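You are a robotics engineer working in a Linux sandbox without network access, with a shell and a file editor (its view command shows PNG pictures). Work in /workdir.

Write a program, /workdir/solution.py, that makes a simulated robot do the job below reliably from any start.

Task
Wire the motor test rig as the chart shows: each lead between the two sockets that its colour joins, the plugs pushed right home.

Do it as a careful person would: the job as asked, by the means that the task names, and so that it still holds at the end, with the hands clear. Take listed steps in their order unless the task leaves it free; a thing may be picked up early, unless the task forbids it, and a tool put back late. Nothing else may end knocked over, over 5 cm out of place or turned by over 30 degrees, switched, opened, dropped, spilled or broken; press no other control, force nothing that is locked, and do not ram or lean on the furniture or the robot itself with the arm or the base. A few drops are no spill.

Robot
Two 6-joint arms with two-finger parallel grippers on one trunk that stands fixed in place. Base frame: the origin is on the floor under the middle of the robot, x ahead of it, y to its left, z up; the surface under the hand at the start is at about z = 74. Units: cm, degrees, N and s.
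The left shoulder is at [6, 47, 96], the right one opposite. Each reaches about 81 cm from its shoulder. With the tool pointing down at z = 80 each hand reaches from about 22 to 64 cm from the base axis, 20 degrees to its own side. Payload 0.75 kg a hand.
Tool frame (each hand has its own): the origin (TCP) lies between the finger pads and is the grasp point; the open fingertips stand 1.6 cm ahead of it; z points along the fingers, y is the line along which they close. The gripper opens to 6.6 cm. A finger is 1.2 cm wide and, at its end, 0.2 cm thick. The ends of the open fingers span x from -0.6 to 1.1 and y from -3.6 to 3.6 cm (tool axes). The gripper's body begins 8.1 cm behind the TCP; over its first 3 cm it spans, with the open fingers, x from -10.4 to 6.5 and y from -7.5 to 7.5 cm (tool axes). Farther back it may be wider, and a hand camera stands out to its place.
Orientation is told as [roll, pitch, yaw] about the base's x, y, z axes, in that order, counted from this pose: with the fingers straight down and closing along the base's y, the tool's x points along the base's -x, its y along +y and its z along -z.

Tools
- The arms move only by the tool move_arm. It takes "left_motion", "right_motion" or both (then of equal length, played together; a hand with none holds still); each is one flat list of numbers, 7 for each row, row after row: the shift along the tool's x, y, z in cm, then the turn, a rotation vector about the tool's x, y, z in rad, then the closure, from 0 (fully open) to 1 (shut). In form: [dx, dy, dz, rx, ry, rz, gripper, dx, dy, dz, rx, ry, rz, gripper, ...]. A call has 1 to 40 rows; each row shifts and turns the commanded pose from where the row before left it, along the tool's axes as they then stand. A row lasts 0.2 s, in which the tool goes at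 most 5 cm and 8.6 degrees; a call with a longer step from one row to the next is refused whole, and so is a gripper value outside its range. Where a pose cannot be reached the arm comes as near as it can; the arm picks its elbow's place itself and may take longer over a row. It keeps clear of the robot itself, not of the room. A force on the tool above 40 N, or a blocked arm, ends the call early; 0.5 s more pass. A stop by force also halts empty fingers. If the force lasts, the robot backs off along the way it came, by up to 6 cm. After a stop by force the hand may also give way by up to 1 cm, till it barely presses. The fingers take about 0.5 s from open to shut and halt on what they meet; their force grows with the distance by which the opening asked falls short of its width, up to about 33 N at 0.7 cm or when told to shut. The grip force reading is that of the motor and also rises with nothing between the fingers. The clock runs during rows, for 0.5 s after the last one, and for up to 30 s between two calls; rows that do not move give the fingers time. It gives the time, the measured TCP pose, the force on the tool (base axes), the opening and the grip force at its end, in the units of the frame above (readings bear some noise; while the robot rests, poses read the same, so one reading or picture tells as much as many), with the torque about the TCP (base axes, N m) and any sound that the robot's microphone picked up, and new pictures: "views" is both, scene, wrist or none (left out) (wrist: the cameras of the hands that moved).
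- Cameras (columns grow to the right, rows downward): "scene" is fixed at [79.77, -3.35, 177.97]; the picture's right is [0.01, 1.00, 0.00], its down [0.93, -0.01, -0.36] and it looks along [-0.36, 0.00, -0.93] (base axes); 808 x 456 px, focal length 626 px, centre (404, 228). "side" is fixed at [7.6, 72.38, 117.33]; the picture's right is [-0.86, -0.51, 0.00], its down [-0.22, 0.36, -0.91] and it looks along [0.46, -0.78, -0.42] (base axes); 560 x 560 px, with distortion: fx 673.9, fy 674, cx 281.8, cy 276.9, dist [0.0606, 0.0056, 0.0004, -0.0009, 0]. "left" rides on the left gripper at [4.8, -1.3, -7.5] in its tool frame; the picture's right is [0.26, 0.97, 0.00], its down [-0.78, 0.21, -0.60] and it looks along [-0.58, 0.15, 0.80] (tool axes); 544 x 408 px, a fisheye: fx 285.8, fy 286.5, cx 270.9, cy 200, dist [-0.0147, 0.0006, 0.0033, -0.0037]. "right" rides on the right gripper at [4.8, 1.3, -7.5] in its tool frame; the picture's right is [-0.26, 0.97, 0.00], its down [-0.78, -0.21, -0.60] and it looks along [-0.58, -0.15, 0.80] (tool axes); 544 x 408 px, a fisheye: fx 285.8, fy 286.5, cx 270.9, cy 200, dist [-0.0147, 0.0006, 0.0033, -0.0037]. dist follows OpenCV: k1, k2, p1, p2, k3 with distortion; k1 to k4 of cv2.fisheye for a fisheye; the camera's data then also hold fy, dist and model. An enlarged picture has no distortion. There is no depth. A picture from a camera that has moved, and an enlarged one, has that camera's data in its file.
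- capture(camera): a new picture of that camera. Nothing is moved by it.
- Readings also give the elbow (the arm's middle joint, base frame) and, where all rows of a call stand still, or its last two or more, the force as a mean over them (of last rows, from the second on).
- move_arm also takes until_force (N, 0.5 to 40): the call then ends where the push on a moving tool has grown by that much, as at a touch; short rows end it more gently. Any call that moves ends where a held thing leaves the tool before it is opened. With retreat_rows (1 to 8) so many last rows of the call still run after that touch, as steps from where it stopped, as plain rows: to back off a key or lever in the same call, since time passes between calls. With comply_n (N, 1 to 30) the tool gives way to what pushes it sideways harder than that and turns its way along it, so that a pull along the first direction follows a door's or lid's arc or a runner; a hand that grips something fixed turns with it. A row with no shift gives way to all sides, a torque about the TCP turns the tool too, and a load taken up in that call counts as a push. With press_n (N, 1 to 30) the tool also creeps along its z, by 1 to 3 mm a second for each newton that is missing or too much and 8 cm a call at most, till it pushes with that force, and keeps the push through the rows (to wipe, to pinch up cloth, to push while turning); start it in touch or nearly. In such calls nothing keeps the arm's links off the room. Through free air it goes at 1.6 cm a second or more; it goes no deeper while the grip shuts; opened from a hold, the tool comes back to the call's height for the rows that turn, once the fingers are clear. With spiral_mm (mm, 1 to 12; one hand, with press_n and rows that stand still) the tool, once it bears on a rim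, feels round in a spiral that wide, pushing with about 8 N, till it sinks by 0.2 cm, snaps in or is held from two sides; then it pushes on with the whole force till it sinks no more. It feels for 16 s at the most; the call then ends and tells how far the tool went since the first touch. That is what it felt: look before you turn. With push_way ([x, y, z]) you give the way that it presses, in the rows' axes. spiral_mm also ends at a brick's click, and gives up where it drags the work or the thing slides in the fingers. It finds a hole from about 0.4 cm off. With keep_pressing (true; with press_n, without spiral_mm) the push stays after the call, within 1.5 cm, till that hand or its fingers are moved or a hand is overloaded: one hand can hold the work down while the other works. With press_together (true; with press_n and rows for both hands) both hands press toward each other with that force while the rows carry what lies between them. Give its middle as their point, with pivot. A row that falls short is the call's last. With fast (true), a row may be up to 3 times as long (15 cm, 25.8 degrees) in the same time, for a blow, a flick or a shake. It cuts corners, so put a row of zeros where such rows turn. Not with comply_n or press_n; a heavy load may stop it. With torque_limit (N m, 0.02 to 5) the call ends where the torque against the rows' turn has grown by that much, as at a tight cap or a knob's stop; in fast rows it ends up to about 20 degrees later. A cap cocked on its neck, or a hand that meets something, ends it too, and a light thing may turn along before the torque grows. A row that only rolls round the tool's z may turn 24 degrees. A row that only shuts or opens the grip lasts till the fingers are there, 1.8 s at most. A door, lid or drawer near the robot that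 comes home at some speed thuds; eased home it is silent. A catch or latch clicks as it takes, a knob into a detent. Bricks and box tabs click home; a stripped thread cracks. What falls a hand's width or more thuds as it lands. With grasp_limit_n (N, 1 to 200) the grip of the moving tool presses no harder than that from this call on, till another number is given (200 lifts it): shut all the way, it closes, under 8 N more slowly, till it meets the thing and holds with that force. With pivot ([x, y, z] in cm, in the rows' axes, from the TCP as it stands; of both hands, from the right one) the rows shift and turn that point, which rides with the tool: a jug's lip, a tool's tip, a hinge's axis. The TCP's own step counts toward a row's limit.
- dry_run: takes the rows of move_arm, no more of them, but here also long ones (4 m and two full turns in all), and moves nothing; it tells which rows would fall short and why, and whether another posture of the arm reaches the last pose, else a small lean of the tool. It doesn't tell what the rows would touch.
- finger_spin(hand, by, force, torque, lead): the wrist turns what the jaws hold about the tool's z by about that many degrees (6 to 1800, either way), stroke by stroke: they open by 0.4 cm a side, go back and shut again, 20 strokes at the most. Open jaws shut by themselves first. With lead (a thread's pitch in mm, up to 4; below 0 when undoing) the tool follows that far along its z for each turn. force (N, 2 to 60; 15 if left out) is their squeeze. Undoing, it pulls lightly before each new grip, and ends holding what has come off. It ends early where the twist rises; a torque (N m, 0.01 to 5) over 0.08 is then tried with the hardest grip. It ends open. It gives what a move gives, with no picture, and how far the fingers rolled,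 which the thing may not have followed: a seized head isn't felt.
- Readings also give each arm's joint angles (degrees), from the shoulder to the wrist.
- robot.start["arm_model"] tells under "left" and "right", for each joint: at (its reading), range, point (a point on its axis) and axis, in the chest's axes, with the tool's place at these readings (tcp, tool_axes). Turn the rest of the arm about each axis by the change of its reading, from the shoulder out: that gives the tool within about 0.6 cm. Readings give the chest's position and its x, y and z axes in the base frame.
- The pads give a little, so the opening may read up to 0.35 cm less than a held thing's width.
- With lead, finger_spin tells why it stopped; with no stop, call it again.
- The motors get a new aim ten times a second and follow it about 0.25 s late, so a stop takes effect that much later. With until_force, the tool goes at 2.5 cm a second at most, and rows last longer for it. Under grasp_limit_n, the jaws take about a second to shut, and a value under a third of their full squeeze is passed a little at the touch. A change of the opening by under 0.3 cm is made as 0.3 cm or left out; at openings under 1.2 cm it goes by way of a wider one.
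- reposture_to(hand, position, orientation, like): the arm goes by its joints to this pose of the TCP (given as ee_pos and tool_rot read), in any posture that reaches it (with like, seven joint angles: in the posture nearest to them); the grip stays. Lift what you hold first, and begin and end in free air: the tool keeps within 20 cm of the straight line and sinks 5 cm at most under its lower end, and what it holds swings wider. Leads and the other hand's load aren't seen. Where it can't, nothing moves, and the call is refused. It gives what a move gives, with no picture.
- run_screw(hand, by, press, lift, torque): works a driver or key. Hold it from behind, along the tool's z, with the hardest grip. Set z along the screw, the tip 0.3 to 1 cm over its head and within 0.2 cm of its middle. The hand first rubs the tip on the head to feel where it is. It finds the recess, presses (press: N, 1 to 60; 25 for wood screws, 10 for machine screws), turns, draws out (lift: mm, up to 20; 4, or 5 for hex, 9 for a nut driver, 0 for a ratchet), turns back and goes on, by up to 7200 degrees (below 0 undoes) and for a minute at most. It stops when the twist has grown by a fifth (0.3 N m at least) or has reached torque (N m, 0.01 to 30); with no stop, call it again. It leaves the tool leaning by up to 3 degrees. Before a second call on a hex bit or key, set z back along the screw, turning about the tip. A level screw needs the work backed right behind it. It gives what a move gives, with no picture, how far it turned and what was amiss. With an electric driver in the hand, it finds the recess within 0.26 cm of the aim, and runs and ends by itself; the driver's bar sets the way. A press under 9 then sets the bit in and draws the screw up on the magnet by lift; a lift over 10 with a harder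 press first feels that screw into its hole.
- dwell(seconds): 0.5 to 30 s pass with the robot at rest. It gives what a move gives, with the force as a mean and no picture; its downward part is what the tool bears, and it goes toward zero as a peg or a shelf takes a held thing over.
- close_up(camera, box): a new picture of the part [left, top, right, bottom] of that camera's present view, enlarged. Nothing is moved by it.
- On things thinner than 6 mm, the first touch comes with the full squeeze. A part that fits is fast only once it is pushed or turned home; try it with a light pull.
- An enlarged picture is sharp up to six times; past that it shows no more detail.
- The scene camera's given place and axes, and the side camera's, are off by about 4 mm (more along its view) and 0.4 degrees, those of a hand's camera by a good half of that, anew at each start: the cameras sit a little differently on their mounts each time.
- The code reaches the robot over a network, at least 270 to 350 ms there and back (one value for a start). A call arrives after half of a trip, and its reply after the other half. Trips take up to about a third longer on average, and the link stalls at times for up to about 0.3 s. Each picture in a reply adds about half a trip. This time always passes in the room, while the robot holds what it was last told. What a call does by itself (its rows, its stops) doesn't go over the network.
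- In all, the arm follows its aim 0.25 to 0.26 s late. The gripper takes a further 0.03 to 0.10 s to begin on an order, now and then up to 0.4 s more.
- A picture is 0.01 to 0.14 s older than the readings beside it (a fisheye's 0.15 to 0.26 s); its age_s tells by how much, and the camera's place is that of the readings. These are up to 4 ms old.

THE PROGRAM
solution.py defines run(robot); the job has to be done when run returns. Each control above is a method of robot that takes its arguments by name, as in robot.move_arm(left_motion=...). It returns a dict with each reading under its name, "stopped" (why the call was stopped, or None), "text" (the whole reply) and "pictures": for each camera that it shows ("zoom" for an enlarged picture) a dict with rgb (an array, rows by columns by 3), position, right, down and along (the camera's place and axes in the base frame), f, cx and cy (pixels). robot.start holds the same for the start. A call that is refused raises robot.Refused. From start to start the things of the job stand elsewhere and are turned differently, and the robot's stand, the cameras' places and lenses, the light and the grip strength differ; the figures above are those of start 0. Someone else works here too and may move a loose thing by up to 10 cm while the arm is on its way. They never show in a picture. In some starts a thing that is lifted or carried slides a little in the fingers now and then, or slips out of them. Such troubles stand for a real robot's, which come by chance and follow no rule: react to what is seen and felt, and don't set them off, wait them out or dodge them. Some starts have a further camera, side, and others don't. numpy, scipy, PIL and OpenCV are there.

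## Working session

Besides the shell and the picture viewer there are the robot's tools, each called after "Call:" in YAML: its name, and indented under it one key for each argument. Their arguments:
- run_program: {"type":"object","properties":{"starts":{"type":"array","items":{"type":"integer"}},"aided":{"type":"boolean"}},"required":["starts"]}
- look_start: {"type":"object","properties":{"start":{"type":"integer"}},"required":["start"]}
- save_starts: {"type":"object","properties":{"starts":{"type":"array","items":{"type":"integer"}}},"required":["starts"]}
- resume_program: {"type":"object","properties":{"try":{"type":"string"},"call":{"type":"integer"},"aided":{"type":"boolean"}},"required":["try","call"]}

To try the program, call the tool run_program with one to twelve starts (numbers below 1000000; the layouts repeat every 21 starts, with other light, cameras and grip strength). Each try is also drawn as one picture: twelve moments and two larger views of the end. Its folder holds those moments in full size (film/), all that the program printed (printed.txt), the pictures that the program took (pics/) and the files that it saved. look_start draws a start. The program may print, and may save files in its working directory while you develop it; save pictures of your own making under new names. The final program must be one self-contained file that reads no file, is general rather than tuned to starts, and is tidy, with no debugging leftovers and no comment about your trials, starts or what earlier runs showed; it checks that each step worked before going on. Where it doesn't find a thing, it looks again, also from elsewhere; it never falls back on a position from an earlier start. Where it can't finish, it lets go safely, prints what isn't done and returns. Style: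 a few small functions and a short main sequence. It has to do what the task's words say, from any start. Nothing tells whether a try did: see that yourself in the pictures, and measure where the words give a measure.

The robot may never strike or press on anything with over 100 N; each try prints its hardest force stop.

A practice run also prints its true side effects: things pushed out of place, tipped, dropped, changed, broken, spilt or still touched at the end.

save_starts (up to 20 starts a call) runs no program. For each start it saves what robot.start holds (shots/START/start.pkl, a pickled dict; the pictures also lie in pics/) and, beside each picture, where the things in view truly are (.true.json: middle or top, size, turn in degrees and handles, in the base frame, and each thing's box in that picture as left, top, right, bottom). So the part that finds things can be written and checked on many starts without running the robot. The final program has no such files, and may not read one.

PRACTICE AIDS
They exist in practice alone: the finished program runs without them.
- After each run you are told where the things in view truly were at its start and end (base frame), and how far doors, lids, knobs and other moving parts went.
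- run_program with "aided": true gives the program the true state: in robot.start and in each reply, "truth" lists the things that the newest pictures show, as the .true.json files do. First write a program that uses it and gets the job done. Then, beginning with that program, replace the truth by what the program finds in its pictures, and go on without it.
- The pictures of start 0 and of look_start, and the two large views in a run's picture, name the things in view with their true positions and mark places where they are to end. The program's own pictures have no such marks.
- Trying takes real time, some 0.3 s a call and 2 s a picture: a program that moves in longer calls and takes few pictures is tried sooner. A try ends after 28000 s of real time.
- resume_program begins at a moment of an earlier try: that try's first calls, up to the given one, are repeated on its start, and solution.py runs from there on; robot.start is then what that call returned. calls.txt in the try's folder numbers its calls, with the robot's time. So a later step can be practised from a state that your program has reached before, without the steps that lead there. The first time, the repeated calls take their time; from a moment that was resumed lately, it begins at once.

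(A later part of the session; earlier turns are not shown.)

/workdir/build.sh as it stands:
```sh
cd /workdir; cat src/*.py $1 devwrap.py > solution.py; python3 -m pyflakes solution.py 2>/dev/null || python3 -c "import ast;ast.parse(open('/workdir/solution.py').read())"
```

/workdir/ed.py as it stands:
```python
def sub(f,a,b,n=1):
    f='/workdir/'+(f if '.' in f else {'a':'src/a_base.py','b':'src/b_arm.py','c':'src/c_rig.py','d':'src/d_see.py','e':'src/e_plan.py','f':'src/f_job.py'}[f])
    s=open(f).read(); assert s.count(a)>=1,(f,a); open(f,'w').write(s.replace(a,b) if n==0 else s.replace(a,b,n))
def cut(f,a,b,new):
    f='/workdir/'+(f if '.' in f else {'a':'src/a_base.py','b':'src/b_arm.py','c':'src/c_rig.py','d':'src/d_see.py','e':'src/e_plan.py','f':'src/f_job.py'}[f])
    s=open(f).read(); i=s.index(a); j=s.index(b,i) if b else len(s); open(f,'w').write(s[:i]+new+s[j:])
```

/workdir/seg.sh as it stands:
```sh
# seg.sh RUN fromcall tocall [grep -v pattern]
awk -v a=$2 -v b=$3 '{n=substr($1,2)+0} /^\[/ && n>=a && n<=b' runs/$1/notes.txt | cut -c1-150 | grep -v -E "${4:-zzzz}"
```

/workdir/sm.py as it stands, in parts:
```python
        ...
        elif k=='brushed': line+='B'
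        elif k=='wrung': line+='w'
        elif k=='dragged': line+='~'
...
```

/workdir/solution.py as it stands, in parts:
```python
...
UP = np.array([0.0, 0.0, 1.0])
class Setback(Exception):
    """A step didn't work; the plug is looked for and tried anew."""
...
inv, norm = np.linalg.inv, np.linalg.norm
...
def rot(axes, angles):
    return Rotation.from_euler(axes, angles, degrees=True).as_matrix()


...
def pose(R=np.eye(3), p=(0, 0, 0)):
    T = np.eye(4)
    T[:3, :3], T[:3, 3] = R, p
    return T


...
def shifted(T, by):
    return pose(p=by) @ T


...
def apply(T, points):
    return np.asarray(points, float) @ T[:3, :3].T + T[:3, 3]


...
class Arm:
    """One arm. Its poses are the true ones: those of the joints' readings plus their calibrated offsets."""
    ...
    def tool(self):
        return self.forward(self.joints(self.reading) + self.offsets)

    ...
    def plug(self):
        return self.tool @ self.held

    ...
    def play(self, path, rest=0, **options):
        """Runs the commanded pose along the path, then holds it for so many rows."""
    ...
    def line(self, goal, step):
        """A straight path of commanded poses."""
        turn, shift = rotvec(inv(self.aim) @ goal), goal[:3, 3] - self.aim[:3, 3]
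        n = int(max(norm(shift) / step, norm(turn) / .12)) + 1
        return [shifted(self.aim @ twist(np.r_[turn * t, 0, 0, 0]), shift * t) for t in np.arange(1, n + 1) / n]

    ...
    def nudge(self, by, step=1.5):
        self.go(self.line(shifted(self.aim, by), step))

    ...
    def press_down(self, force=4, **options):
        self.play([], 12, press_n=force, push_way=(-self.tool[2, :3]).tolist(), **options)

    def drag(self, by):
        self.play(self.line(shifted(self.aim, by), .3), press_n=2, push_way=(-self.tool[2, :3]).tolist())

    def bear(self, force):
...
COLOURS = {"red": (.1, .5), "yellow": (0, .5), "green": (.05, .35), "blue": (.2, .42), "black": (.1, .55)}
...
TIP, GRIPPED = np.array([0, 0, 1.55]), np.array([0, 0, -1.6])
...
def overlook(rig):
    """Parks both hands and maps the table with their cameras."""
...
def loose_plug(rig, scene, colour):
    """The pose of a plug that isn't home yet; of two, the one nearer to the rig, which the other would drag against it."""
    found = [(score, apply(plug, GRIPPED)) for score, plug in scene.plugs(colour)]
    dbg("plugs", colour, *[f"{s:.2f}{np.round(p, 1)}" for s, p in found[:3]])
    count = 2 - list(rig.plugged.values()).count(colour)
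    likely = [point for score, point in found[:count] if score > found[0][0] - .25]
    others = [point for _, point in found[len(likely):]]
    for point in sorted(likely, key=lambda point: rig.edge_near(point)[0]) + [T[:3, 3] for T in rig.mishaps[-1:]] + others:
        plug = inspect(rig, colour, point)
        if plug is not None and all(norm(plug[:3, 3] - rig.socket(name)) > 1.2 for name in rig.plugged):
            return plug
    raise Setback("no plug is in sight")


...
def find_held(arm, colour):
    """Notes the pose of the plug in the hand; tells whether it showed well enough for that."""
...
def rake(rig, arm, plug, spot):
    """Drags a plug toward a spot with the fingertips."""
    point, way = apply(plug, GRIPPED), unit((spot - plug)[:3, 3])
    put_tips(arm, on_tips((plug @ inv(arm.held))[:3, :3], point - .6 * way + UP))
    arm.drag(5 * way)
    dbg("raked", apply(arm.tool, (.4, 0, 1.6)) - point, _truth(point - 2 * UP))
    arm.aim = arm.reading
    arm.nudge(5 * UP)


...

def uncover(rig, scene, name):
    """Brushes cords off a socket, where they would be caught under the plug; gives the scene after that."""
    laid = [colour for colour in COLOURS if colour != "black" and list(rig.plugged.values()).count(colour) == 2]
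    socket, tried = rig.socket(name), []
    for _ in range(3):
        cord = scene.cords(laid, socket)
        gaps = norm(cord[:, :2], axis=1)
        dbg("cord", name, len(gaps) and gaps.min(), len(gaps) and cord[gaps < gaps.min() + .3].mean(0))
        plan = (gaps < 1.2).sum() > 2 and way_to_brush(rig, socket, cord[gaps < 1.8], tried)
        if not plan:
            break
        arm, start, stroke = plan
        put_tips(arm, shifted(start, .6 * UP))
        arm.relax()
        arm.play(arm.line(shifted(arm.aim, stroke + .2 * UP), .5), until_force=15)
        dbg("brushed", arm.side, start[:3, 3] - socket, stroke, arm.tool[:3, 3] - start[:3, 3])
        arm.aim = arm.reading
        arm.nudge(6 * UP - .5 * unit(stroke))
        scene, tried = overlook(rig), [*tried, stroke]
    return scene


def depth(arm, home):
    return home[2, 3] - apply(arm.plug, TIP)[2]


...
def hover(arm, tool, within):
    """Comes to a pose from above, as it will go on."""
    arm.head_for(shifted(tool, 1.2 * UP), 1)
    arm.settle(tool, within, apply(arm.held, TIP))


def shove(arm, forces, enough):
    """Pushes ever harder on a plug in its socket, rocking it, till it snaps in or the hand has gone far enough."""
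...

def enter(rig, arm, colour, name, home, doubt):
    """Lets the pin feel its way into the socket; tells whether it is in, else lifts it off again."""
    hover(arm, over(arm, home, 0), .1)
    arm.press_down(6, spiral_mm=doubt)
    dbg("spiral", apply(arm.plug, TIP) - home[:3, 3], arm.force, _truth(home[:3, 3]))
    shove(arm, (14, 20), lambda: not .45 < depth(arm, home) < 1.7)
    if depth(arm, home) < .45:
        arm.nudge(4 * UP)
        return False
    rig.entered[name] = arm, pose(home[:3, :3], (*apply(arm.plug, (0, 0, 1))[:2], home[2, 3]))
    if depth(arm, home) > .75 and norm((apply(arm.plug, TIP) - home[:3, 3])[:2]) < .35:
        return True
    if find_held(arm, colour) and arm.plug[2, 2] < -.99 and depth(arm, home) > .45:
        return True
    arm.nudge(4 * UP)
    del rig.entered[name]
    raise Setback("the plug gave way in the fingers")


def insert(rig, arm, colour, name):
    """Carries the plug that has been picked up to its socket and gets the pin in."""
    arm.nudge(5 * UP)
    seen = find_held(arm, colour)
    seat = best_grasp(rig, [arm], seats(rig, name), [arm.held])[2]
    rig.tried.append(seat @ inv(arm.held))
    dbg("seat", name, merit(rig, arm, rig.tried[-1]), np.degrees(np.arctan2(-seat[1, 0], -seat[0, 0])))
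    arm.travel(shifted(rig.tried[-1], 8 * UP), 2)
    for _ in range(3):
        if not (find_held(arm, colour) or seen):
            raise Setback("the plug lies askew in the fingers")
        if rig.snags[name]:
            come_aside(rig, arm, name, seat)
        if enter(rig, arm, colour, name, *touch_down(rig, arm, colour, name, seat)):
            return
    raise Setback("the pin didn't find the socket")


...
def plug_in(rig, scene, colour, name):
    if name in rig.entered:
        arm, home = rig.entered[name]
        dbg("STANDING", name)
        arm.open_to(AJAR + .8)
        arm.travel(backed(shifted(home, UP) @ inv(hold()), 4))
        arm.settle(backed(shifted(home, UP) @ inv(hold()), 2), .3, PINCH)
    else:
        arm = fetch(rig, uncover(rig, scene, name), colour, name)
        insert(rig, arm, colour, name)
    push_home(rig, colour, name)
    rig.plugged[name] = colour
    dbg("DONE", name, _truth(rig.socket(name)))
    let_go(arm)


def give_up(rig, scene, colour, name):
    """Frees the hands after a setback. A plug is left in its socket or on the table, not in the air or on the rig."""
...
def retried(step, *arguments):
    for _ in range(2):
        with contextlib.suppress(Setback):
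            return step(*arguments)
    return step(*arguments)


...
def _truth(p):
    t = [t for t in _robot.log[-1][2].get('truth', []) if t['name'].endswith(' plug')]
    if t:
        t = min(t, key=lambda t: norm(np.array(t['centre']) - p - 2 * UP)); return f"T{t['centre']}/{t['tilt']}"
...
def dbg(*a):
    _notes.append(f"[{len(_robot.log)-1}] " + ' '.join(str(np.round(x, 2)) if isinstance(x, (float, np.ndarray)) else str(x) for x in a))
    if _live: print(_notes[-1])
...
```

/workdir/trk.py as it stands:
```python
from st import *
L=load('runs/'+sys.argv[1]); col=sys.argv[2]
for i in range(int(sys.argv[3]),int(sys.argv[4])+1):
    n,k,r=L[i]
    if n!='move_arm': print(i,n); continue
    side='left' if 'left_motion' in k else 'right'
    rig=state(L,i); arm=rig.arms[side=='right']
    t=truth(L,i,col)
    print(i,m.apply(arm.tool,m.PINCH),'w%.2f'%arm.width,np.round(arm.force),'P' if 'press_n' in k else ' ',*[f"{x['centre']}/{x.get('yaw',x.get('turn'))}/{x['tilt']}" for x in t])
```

View /workdir/v/m.png

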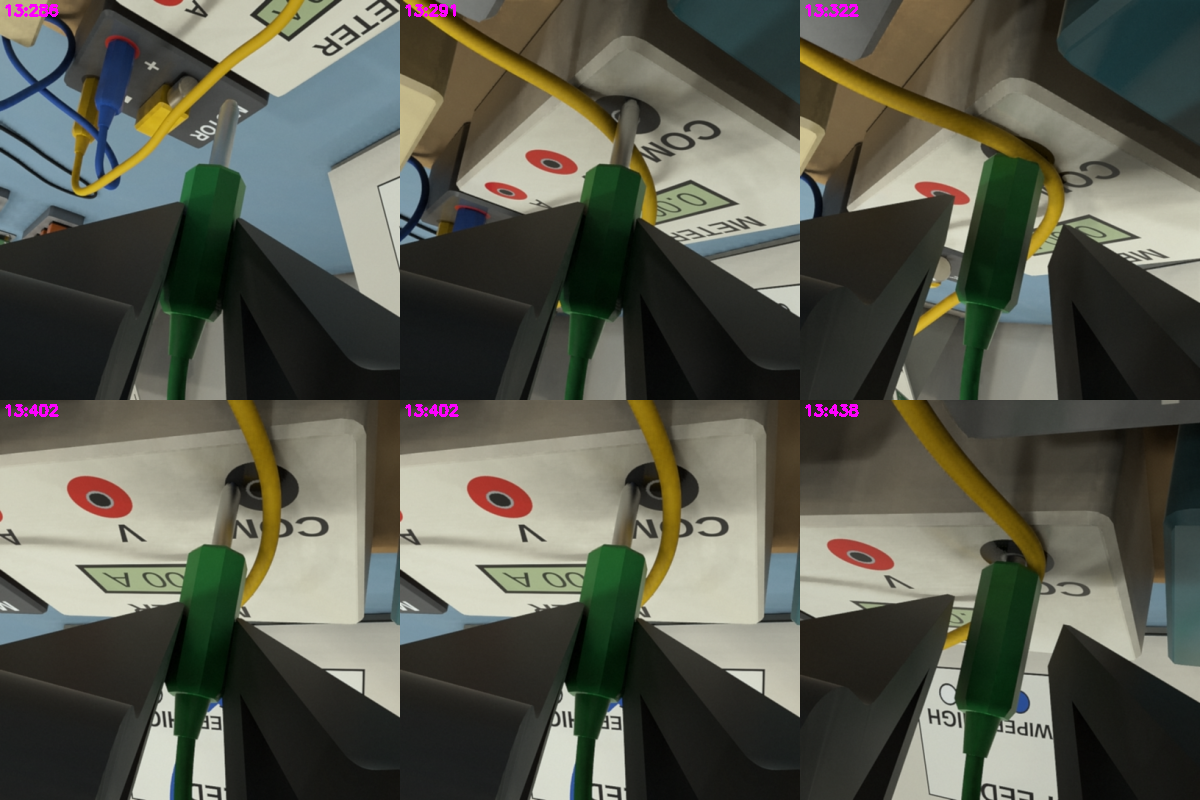

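```bash
cd /workdir && sh seg.sh 031_start40 70 100 "settle|inspect|crossed|near"; python3 trk.py 031_start40 yellow 81 88; sh seg.sh 032_start41 222 300 "settle|inspect|crossed|near"| head -30; sh seg.sh 033_start1 60 92 "settle|inspect|crossed|near"
```

```text
[72] held 0.75 1.04 [ 0.28 -0.09 -0.22] [0.65 4.57 0.04] T[44.4, 1.1, 80.8]/4
[72] way 0.81 [-0.43 -0.47  0.  ] [ 0.19 -0.05 -0.03] T[44.4, 1.1, 80.8]/4
[82] spiral [-0.26 -0.07 -0.57] [-0.8  1.1  0.1] T[44.3, 0.6, 80.3]/7
[83]   bear 14 [43.95  0.89 77.59] [-2.1 -0.7 12.3] False T[44.3, 0.6, 80.3]/7
[84]   bear 20 [43.95  0.87 77.47] [ 0.8 -2.4 16.6] False T[44.3, 0.6, 80.2]/7
[86] STOP stopped in row 3 (left hand): the force on the tool passed its limit at 40 N (the readings
[86] SETBACK stopped in row 3 (left hand): the force on the tool passed its limit at 40 N (the readings are from after the stop); the commanded pose i
[88] STOP stopped in row 3 (left hand): the force on the tool passed its limit at 40 N (the readings
[95] plugs yellow 1.16[50.9 19.7 74.6] 0.69[52.2 15.3 74.6] 0.64[58.5  2.6 78.7]
81 [44.22  1.17 81.57] w1.04 [ 1. -1.  2.]   [51.4, 19.9, 74.7]/-177.0/81 [44.5, 0.7, 81.3]/-100.0/7
82 [44.04  0.99 80.56] w1.04 [-1.  1.  0.] P [51.3, 19.7, 74.6]/-176.0/90 [44.3, 0.6, 80.3]/-100.0/7
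83 [44.02  0.98 80.54] w1.04 [-2. -1. 12.]   [51.3, 19.7, 74.6]/-174.0/88 [44.3, 0.6, 80.3]/-100.0/7
84 [44.03  0.96 80.43] w1.04 [ 1. -2. 17.]   [51.3, 19.6, 74.6]/-174.0/90 [44.3, 0.6, 80.2]/-100.0/7
85 [44.06  0.99 80.44] w1.04 [ 0. -1.  3.]   [51.3, 19.6, 74.6]/-174.0/90 [44.3, 0.6, 80.2]/-100.0/7
86 [43.82  1.19 80.46] w1.04 [ 4. -3. -3.]   [51.3, 19.7, 74.7]/-174.0/83 [44.2, 0.7, 80.2]/-102.0/10
87 [43.86  1.16 80.46] w1.04 [ 2. -1.  0.]   [51.3, 19.7, 74.7]/-174.0/83 [44.2, 0.7, 80.2]/-101.0/9
88 [43.81  1.15 80.54] w1.04 [ 3. -6. -4.]   [51.3, 19.7, 74.7]/-174.0/83 [44.2, 0.7, 80.2]/-101.0/9
[228] dragged [ 2.05 -1.46  0.  ] [ 0.85 -0.18  0.02] T[45.4, -7.9, 80.8]/2
[229] spiral [ 0.9  -0.39 -0.28] [ 7.3 -9.4  7.5] T[45.3, -7.8, 80.7]/17
[232] held 0.74 1.04 [0.52 0.06 0.06] [-2.62  3.9   1.28] T[45.3, -7.1, 83.0]/19
[236] held 0.7 1.04 [ 0.65  0.03 -0.03] [-2.71  5.42  1.49] T[45.4, -7.9, 80.7]/16
[236] way 0.82 [-0.15 -0.58  0.  ] [-0.29  0.03  0.09] T[45.4, -7.9, 80.7]/16
[246] spiral [ 0.03 -0.09 -0.58] [ 0.5  1.1 10.4] T[44.8, -8.1, 80.3]/14
[247]   bear 14 [44.51 -8.22 77.48] [-4.5  6.4 15.6] False T[44.8, -8.1, 80.3]/14
[248]   bear 20 [44.53 -8.24 77.47] [-1.   3.1 21.1] False T[44.8, -8.1, 80.3]/14
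[252] held 0.76 1.04 [ 0.69  0.02 -0.18] [-2.76  8.31  1.44] T[44.5, -7.9, 82.7]/13
[257] held 0.73 1.04 [ 0.64  0.03 -0.21] [-2.72  8.3   1.52] T[45.6, -7.6, 80.8]/11
[257] way 0.84 [-0.21 -0.83  0.  ] [-0.15 -0.    0.03] T[45.6, -7.6, 80.8]/11
[267] spiral [-0.08  0.47 -1.04] [-3.   4.9  2.6] T[44.6, -7.5, 79.9]/3
[268]   bear 14 [44.33 -7.52 77.1 ] [ 1.6 -2.7  9.2] False T[44.6, -7.5, 79.9]/3
[269]   bear 20 [44.34 -7.5  77.01] [ 2.7 -4.3 16.5] False T[44.6, -7.5, 79.8]/2
[271] held 0.43 1.04 [ 0.49  0.02 -0.37] [-1.38  4.7   1.48] T[44.6, -7.5, 79.8]/2
[271] SETBACK the plug toppled in the fingers
[273] STOP stopped in row 4 (left hand): the force on the tool passed its limit at 40 N (the readings
[280] plugs yellow 1.21[41.2 13.6 74.6] 0.46[44.8  8.3 75.6] 0.45[ 59.5 -20.1  75.6]
[286] MOVE SPEED LOW left (40.3,14.9,74.5)@-59 [ -0.   0. -50.] 1.52 None take
[296] grip 1.04 [-0.18 -0.15  0.18] T[40.8, 14.3, 75.1]/68
[298] held 0.83 1.04 [ 0.23  0.06 -0.13] [0.38 2.31 0.06] T[40.2, 15.0, 78.5]/71
[298] seat SPEED LOW 1.37 -90.0
[300] held 0.82 1.04 [ 0.26  0.   -0.16] [0.31 3.17 0.15] T[45.1, -7.7, 89.6]/2
[63] held 0.66 1.06 [ 0.21 -0.05 -0.09] [ 0.73 -5.94 -0.92] T[55.3, -14.0, 80.8]/5
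[63] way 0.84 [ 1.09 -0.28  0.  ] [ 0.21 -0.06 -0.19] T[55.3, -14.0, 80.8]/5
[77] spiral [ 0.2  -0.03 -0.55] [-6.7  1.6 11.3] T[54.4, -14.4, 80.3]/11
[78]   bear 14 [ 54.58 -13.73  77.77] [-2.7  5.8 15.3] False T[54.4, -14.4, 80.3]/11
[79]   bear 20 [ 54.59 -13.74  77.76] [-5.4  2.6 18.1] False T[54.4, -14.4, 80.3]/11
[81] held 0.63 1.03 [ 0.17 -0.05 -0.22] [ 0.63 -6.41 -1.15] T[54.4, -14.4, 80.3]/11
[88] regrasp 0 0.0 [ 0.06 -0.1  -1.24] T[55.0, -15.3, 78.8]/90
[88] SETBACK the plug couldn't be taken in its socket
```

```bash
cd /workdir && cat > t_tilt.py <<'EOF'
import glob,re,sys,numpy as np
R=[]
for f in sorted(glob.glob('runs/0*/notes.txt')):
    run=f.split('/')[1]
    if int(run[:3])<29: continue
    L=[l for l in open(f).read().split('\n') if 'settle' not in l]
    for i,l in enumerate(L):
        if ' seat ' in l:
            try:
                h=[x for x in L[i-1:i+4] if ' held ' in x]
                v=[[float(a) for a in re.findall(r'-?\d+\.?\d*',x.split('held')[1])] for x in h]
                sp=[x for x in L[i:i+7] if ' spiral ' in x][0]
                s=[float(a) for a in re.findall(r'-?\d+\.?\d*',sp.split('spiral')[1])]
                R.append([v[0][6],v[1][6],v[1][-1],v[2][6],v[2][-1],s[2],s[-2],s[-1],v[1][0],v[1][2],v[1][4]])
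            except Exception as e: pass
R=np.array(R); print(len(R))
np.set_printoptions(suppress=True,precision=1,linewidth=200)
print('est pitch first/second: mean sd',R[:,0].mean(),R[:,0].std(),R[:,1].mean(),R[:,1].std())
print('truth tilt before corr pct',np.percentile(R[:,2],[50,75,90,97]),'at touch',np.percentile(R[:,4],[50,75,90,97]))
for lo,hi in((0,1.5),(1.5,3),(3,4.5),(4.5,6),(6,30)):
    k=(R[:,4]>=lo)&(R[:,4]<hi); print(lo,hi,k.sum(),'z>=80.2:',(R[k,6]>=80.2).sum())
print(R[R[:,4]>=5])
EOF
python3 t_tilt.py
```

```text
343
est pitch first/second: mean sd -1.6401749271137027 2.5555810927433105 -1.19466472303207 3.6172754982785724
truth tilt before corr pct [2. 3. 4. 8.] at touch [2.  3.  4.  5.7]
0 1.5 77 z>=80.2: 6
1.5 3 171 z>=80.2: 8
3 4.5 76 z>=80.2: 2
4.5 6 8 z>=80.2: 1
6 30 10 z>=80.2: 2
[[  0.1   2.5   6.    6.9   6.   -1.   79.9   3.    0.8   0.5  -0.1]
 [ -0.2  -0.4   7.    2.7   7.   -0.8  80.3  37.    0.7   0.2  -0. ]
 [ -0.    1.5   7.    5.1   6.   -1.2  79.7   2.    0.8   0.4   0. ]
 [ -2.2   2.5   9.    2.1   6.   -1.   79.9   2.    0.8   0.6   1.2]
 [ -0.2  13.2  21.   19.7   6.   -1.2  79.7   2.    0.7   1.   -0.2]
 [ -0.4   1.8  44.    4.2  48.   -1.9  79.1  67.    0.4   0.3  -0.5]
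 [  2.   14.   18.   18.6   5.   -0.9  79.9   2.    0.7   0.8  -0.3]
 [ -3.3  -6.1   8.  -11.9   5.   -1.1  79.7   1.    0.6   0.2  -0.3]
 [ -4.   -5.8   4.   -5.4   5.   -1.   79.9   3.    0.8   0.2   0.5]
 [ -2.2  -3.8   3.   -0.7   6.   -1.1  79.8   1.    0.8  -0.    1.1]
 [ -3.2  -5.    3.   -7.6   5.   -0.9  79.9   4.    0.8   0.1   0.7]
 [ -3.5  -5.5   2.   -4.    5.   -1.1  79.8   1.    0.8   0.1   0.5]
 [ -1.6   2.5  19.    2.3  17.   -4.8  79.3   0.    0.6   0.2   0.1]
 [ -2.8  -5.2   3.   -1.9   7.   -1.   79.8   3.    0.8   0.3  -0.1]
 [ -3.4   6.8  31.   18.9  22.   -1.   79.9   2.    0.7   0.6   0.8]
 [ -2.2  -3.8   3.   -5.9   5.   -0.6  80.3  11.    0.7   0.2  -0.1]
 [ -1.9  -4.7   3.   -5.8   6.   -0.6  80.3  10.    0.8   0.2  -0.1]
 [  6.3   8.4   6.    8.4   5.   -0.9  79.9   4.    0.7   0.6  -0.1]
 [ -2.4  -5.8   2.   -6.3   5.   -0.9  79.9   4.    0.8   0.3   0.7]]
```

```bash
cd /workdir && grep -h -o -E "plugs [a-z]+ .*" runs/0{29,31}_*/notes.txt | wc -l; for f in runs/0{29,31,32,33}_*/notes.txt; do grep -E " plugs " $f | python3 -c "
import sys,re
for l in sys.stdin:
    for k,(s,p) in enumerate(re.findall(r'(\d\.\d\d)\[([^\]]*)\]',l)):
        p=[float(a) for a in p.split()]
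        if p[2]>75 and float(s)>.5: print('$f'.split('/')[1],l.split()[0],l.split()[2],k,s,p)
"; done | sort -k5 -r | awk '{print}' | head -50
```

```text
286
033_start1 [96] blue 1 0.81 [54.9, -14.9, 78.7]
029_start3 [550] green 1 0.75 [47.9, 8.0, 75.6]
029_start13 [558] green 1 0.75 [45.8, 8.2, 75.6]
033_start22 [90] blue 1 0.74 [53.9, -13.9, 78.7]
031_start25 [95] yellow 1 0.68 [57.9, -0.5, 78.7]
029_start11 [112] yellow 1 0.65 [52.2, 8.9, 75.6]
031_start40 [95] yellow 2 0.64 [58.5, 2.6, 78.7]
031_start30 [98] yellow 2 0.63 [57.8, -5.6, 78.7]
031_start39 [106] yellow 1 0.61 [57.1, -3.2, 78.7]
031_start30 [444] black 2 0.61 [54.5, -22.1, 75.6]
031_start30 [387] black 2 0.61 [54.5, -22.1, 75.6]
032_start16 [336] green 1 0.60 [57.4, -2.7, 78.7]
031_start40 [804] yellow 0 0.60 [53.2, 0.6, 75.6]
031_start40 [1025] yellow 0 0.59 [44.8, 0.4, 78.7]
029_start3 [82] yellow 2 0.58 [54.6, 1.4, 78.7]
029_start17 [454] blue 2 0.58 [52.9, -18.1, 78.7]
031_start40 [137] yellow 0 0.58 [52.0, 4.7, 75.6]
031_start40 [804] yellow 1 0.58 [44.9, 0.4, 78.7]
031_start40 [920] yellow 0 0.58 [44.8, 0.4, 78.7]
031_start40 [885] yellow 0 0.58 [44.8, 0.4, 78.7]
032_start36 [313] green 1 0.57 [57.4, -2.8, 78.7]
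029_start2 [1035] red 1 0.57 [52.5, 4.3, 75.6]
029_start17 [684] blue 1 0.56 [59.6, -10.1, 78.7]
029_start17 [649] blue 1 0.56 [59.6, -10.1, 78.7]
029_start15 [100] yellow 2 0.56 [49.8, -0.7, 78.7]
031_start36 [95] yellow 2 0.56 [49.8, -0.6, 78.7]
029_start17 [1167] blue 1 0.55 [59.8, -10.0, 78.7]
029_start17 [1230] blue 1 0.55 [59.6, -10.1, 78.7]
029_start3 [645] green 2 0.55 [57.6, 3.2, 78.7]
029_start11 [393] black 2 0.55 [57.5, 1.3, 78.7]
029_start9 [320] black 2 0.55 [54.5, -0.3, 75.6]
032_start1 [265] yellow 2 0.55 [44.0, 6.1, 78.7]
031_start40 [885] yellow 1 0.54 [57.8, -3.8, 78.7]
029_start9 [98] yellow 1 0.54 [57.6, -4.5, 78.7]
029_start8 [106] yellow 2 0.54 [54.1, 2.4, 78.7]
029_start13 [85] yellow 2 0.54 [45.0, 9.2, 75.6]
032_start18 [226] yellow 1 0.53 [59.6, -11.0, 78.7]
029_start17 [1195] blue 1 0.53 [59.6, -10.1, 78.7]
031_start40 [845] yellow 0 0.53 [58.0, -3.7, 78.7]
031_start40 [920] yellow 1 0.53 [57.8, -3.8, 78.7]
029_start11 [454] black 1 0.53 [57.5, 1.3, 78.7]
033_start16 [237] green 1 0.53 [57.5, -2.7, 78.7]
029_start9 [369] black 1 0.53 [54.6, -22.1, 75.6]
031_start40 [978] yellow 0 0.52 [57.8, -3.8, 78.7]
033_start15 [243] green 1 0.52 [55.9, -2.9, 78.7]
033_start13 [366] green 2 0.52 [52.1, 6.5, 75.6]
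031_start40 [1025] yellow 1 0.51 [57.8, -3.9, 78.7]
031_start26 [110] yellow 1 0.51 [56.0, 4.3, 78.7]
032_start18 [226] yellow 2 0.51 [54.9, -3.8, 78.7]
029_start3 [550] green 2 0.51 [54.2, 4.4, 78.7]
```

```bash
cd /workdir && cat ed.py && cat > e9.py <<'EOF'
from ed import *
sub('f','''    likely = [point for score, point in found[:count] if score > found[0][0] - .25]''','''    likely = [point for score, point in found[:count] if score > min(found[0][0] - .25, .7)]''')
sub('f','''def uncover(rig, scene, name):''','''def uncover(rig, scene, colour, name):''')
sub('f','''    laid = [colour for colour in COLOURS if colour != "black" and list(rig.plugged.values()).count(colour) == 2]
    socket, tried = rig.socket(name), []''','''    laid, socket, tried = set(rig.plugged.values()) - {colour, "black"}, rig.socket(name), []''')
sub('f','''stroke + .2 * UP), .5), until_force=15)''','''stroke + .2 * UP), .5))''')
sub('f','uncover(rig, scene, name), colour','uncover(rig, scene, colour, name), colour')
cut('f','def enter(','def insert(','''def ease_in(arm, home):
    """Pushes the pin on into its socket. Where it wedges in the mouth, the plug is tilted to and fro about its tip."""
    tip = arm.held @ pose(p=TIP)
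    side = np.sign((apply(arm.plug, TIP) - home[:3, 3]) @ home[:3, 0])
    for turn in (8 * side, -16 * side, 0):
        shove(arm, (14, 20), lambda: not .45 < depth(arm, home) < 1.7)
        if not (turn and .45 < depth(arm, home) < .8):
            break
        arm.drag(arm.aim @ tip @ pose(rot("Y", turn)) @ inv(tip), 5)
        dbg("tilted", turn, apply(arm.plug, TIP) - home[:3, 3], arm.force, _truth(home[:3, 3]))


def enter(rig, arm, colour, name, home, doubt):
    """Lets the pin feel its way into the socket; tells whether it is in, else lifts it off again."""
    hover(arm, over(arm, home, 0), .1)
    arm.press_down(6, spiral_mm=doubt)
    dbg("spiral", apply(arm.plug, TIP) - home[:3, 3], arm.force, _truth(home[:3, 3]))
    ease_in(arm, home)
    if depth(arm, home) < .45:
        arm.nudge(4 * UP)
        return False
    sure = norm((apply(arm.plug, TIP) - home[:3, 3])[:2]) < .35 or (find_held(arm, colour) and arm.plug[2, 2] < -.97)
    rig.entered[name] = arm, pose(home[:3, :3], (*apply(arm.plug, (0, 0, 1))[:2], home[2, 3]))
    if sure and depth(arm, home) > .7:
        return True
    arm.nudge(4 * UP)
    del rig.entered[name]
    raise Setback("the pin didn't go in straight")


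''')
sub('b','''    def drag(self, by):
        self.play(self.line(shifted(self.aim, by), .3), press_n=2, push_way=(-self.tool[2, :3]).tolist())
''','''    def drag(self, goal, force):
        """Moves the commanded pose slowly to the goal, pressing down."""
        self.play(self.line(goal, .15), 1, press_n=force, push_way=(-self.tool[2, :3]).tolist())
''')
sub('f','''    arm.drag(5 * way)''','''    arm.drag(shifted(arm.aim, 5 * way), 2)''')
EOF
python3 e9.py; cat > x_half.py <<'EOF'

# ---- experiment: forced tilt
_bias = [0]
_over = over
def over(arm, home, shift):
    held = arm.held
    arm.held = held @ pose(p=TIP) @ pose(rot("Y", _bias[0])) @ pose(p=-TIP)
    T = _over(arm, home, shift); arm.held = held
    return T
def run(robot):
    arms = [Arm(robot, side) for side in ("left", "right")]
    rig = retried(survey, robot, arms)
    for k, (colour, name) in enumerate([('blue', 'MOTOR +'), ('blue', 'SPEED WIPER'), ('yellow', 'SWITCH OUT'), ('yellow', 'METER A')]):
        for attempt in range(2):
            scene = overlook(rig)
            _bias[0] = 0 if attempt else (8, -8)[(k + int(rig.T[0, 3] * 100)) % 2]
            dbg("BIAS", _bias[0])
            try:
                rig.tried = []
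                plug_in(rig, scene, colour, name); break
            except Setback as setback:
                dbg("SETBACK", setback); rig.mishaps += rig.tried[-1:]
                give_up(rig, scene, colour, name)
        if len(_robot.log) > 400: return
EOF
sh build.sh x_half.py; python3 -c "import ast;ast.parse(open('solution.py').read())"; cat t_fake.py | head -40; sed -i "s/elif k=='wrung'/elif k=='tilted': line+='T'\n        elif k=='BIAS': line+=' b'+w[2]\n        elif k=='wrung'/" sm.py
```

```text
def sub(f,a,b,n=1):
    f='/workdir/'+(f if '.' in f else {'a':'src/a_base.py','b':'src/b_arm.py','c':'src/c_rig.py','d':'src/d_see.py','e':'src/e_plan.py','f':'src/f_job.py'}[f])
    s=open(f).read(); assert s.count(a)>=1,(f,a); open(f,'w').write(s.replace(a,b) if n==0 else s.replace(a,b,n))
def cut(f,a,b,new):
    f='/workdir/'+(f if '.' in f else {'a':'src/a_base.py','b':'src/b_arm.py','c':'src/c_rig.py','d':'src/d_see.py','e':'src/e_plan.py','f':'src/f_job.py'}[f])
    s=open(f).read(); i=s.index(a); j=s.index(b,i) if b else len(s); open(f,'w').write(s[:i]+new+s[j:])
from st import *
m.dbg=lambda *a:print(*[np.round(x,2) if isinstance(x,(float,np.ndarray)) else x for x in a]); m._truth=lambda p:''
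L=load('runs/029_start9'); i=480
rig=state(L,i); rig.entered={}; rig.snags=dict.fromkeys(m.SOCKETS,1); arm=rig.arms[1]
class R:
    Refused=KeyError
    def move_arm(s,**k):
        T=s.T
        for r in np.reshape(k['right_motion'],(-1,7)): T=T@m.twist(np.r_[r[3:6],r[:3]])
        if 'press_n' in k: T=m.shifted(T,(-1.3 if 'spiral_mm' in k else -.3)*m.UP); 
        s.T=T
        return dict(right_tool_rot=m.Rotation.from_matrix(T[:3,:3]@m.DOWN).as_euler('xyz',True),right_ee_pos=T[:3,3],right_gripper_width=1.04,right_wrist_force=[0,0,2],text='',stopped=None)
    def close_up(s,**k): return fill(L[next(s.it)][2])
arm.robot=R(); arm.robot.T=arm.aim=arm.reading; arm.robot.it=iter([480,480,485,500,513,525,536,536,536])
try:
    m.insert(rig,arm,'green','METER COM'); m.push_home(rig,'green','METER COM')
except m.Setback as e: print('SETBACK',e)
print(rig.entered.keys(),rig.snags['METER COM'])
rig.entered['METER COM']=arm,m.pose(m.leaning(10,0),(54.35,-12.06,78.13)); arm.robot.it=iter([500,513,525,536,536])
try: m.push_home(rig,'green','METER COM')
except m.Setback as e: print('SETBACK',e)
print(rig.entered.keys(),rig.snags['METER COM'])
```

```bash
cd /workdir && sh build.sh && python3 t_fake.py 2>&1 | tail -22; sh build.sh x_half.py
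```

```text
  bear 14 [ 53.42 -12.69  75.49] [0 0 2] False 
held 0.11 1.04 [ 0.39 -0.07  0.23] [ 1.02  0.83 -0.02] 
SETBACK the pin didn't go in straight
dict_keys([]) 1
settle 2 [0.03 0.03 0.13] [ 0.02 -0.39 -0.11]
regrasp 0 1.04 [-0.05 -0.03 -1.23] 
  bear 14 [ 53.54 -12.65  75.11] [0 0 2] False 
settle 1 [-0.   -0.09  0.01] [ 0.02  0.01 -0.12]
gap METER_COM green 0.49 0.38 [ 54.35 -12.06  78.13] [-0.02  0.01  0.25] [0.66 0.05 0.  ] 0.25 
regrasp 0 1.04 [ 0.    0.09 -1.11] 
  bear 14 [ 53.59 -12.53  75.22] [0 0 2] False 
settle 1 [-0.   -0.09  0.  ] [ 0.02  0.03 -0.1 ]
gap METER_COM green 0.52 0.32 [ 54.35 -12.06  78.13] [-0.1  -0.02  0.19] [0.4  0.03 0.  ] 0.17 
regrasp 0 1.04 [ 0.    0.08 -1.1 ] 
  bear 14 [ 53.59 -12.53  75.23] [0 0 2] False 
settle 1 [-0.   -0.08  0.  ] [ 0.02  0.03 -0.09]
gap METER_COM green 0.53 0.31 [ 54.35 -12.06  78.13] [-0.09 -0.02  0.19] [0.41 0.04 0.  ] 0.17 
regrasp 0 1.04 [ 0.    0.08 -1.1 ] 
  bear -10 [ 55.07 -11.46  78.86] [0 0 2] False 
PULLED -0.73 1.04 
SETBACK the plug stops short of home
dict_keys([]) 2
```

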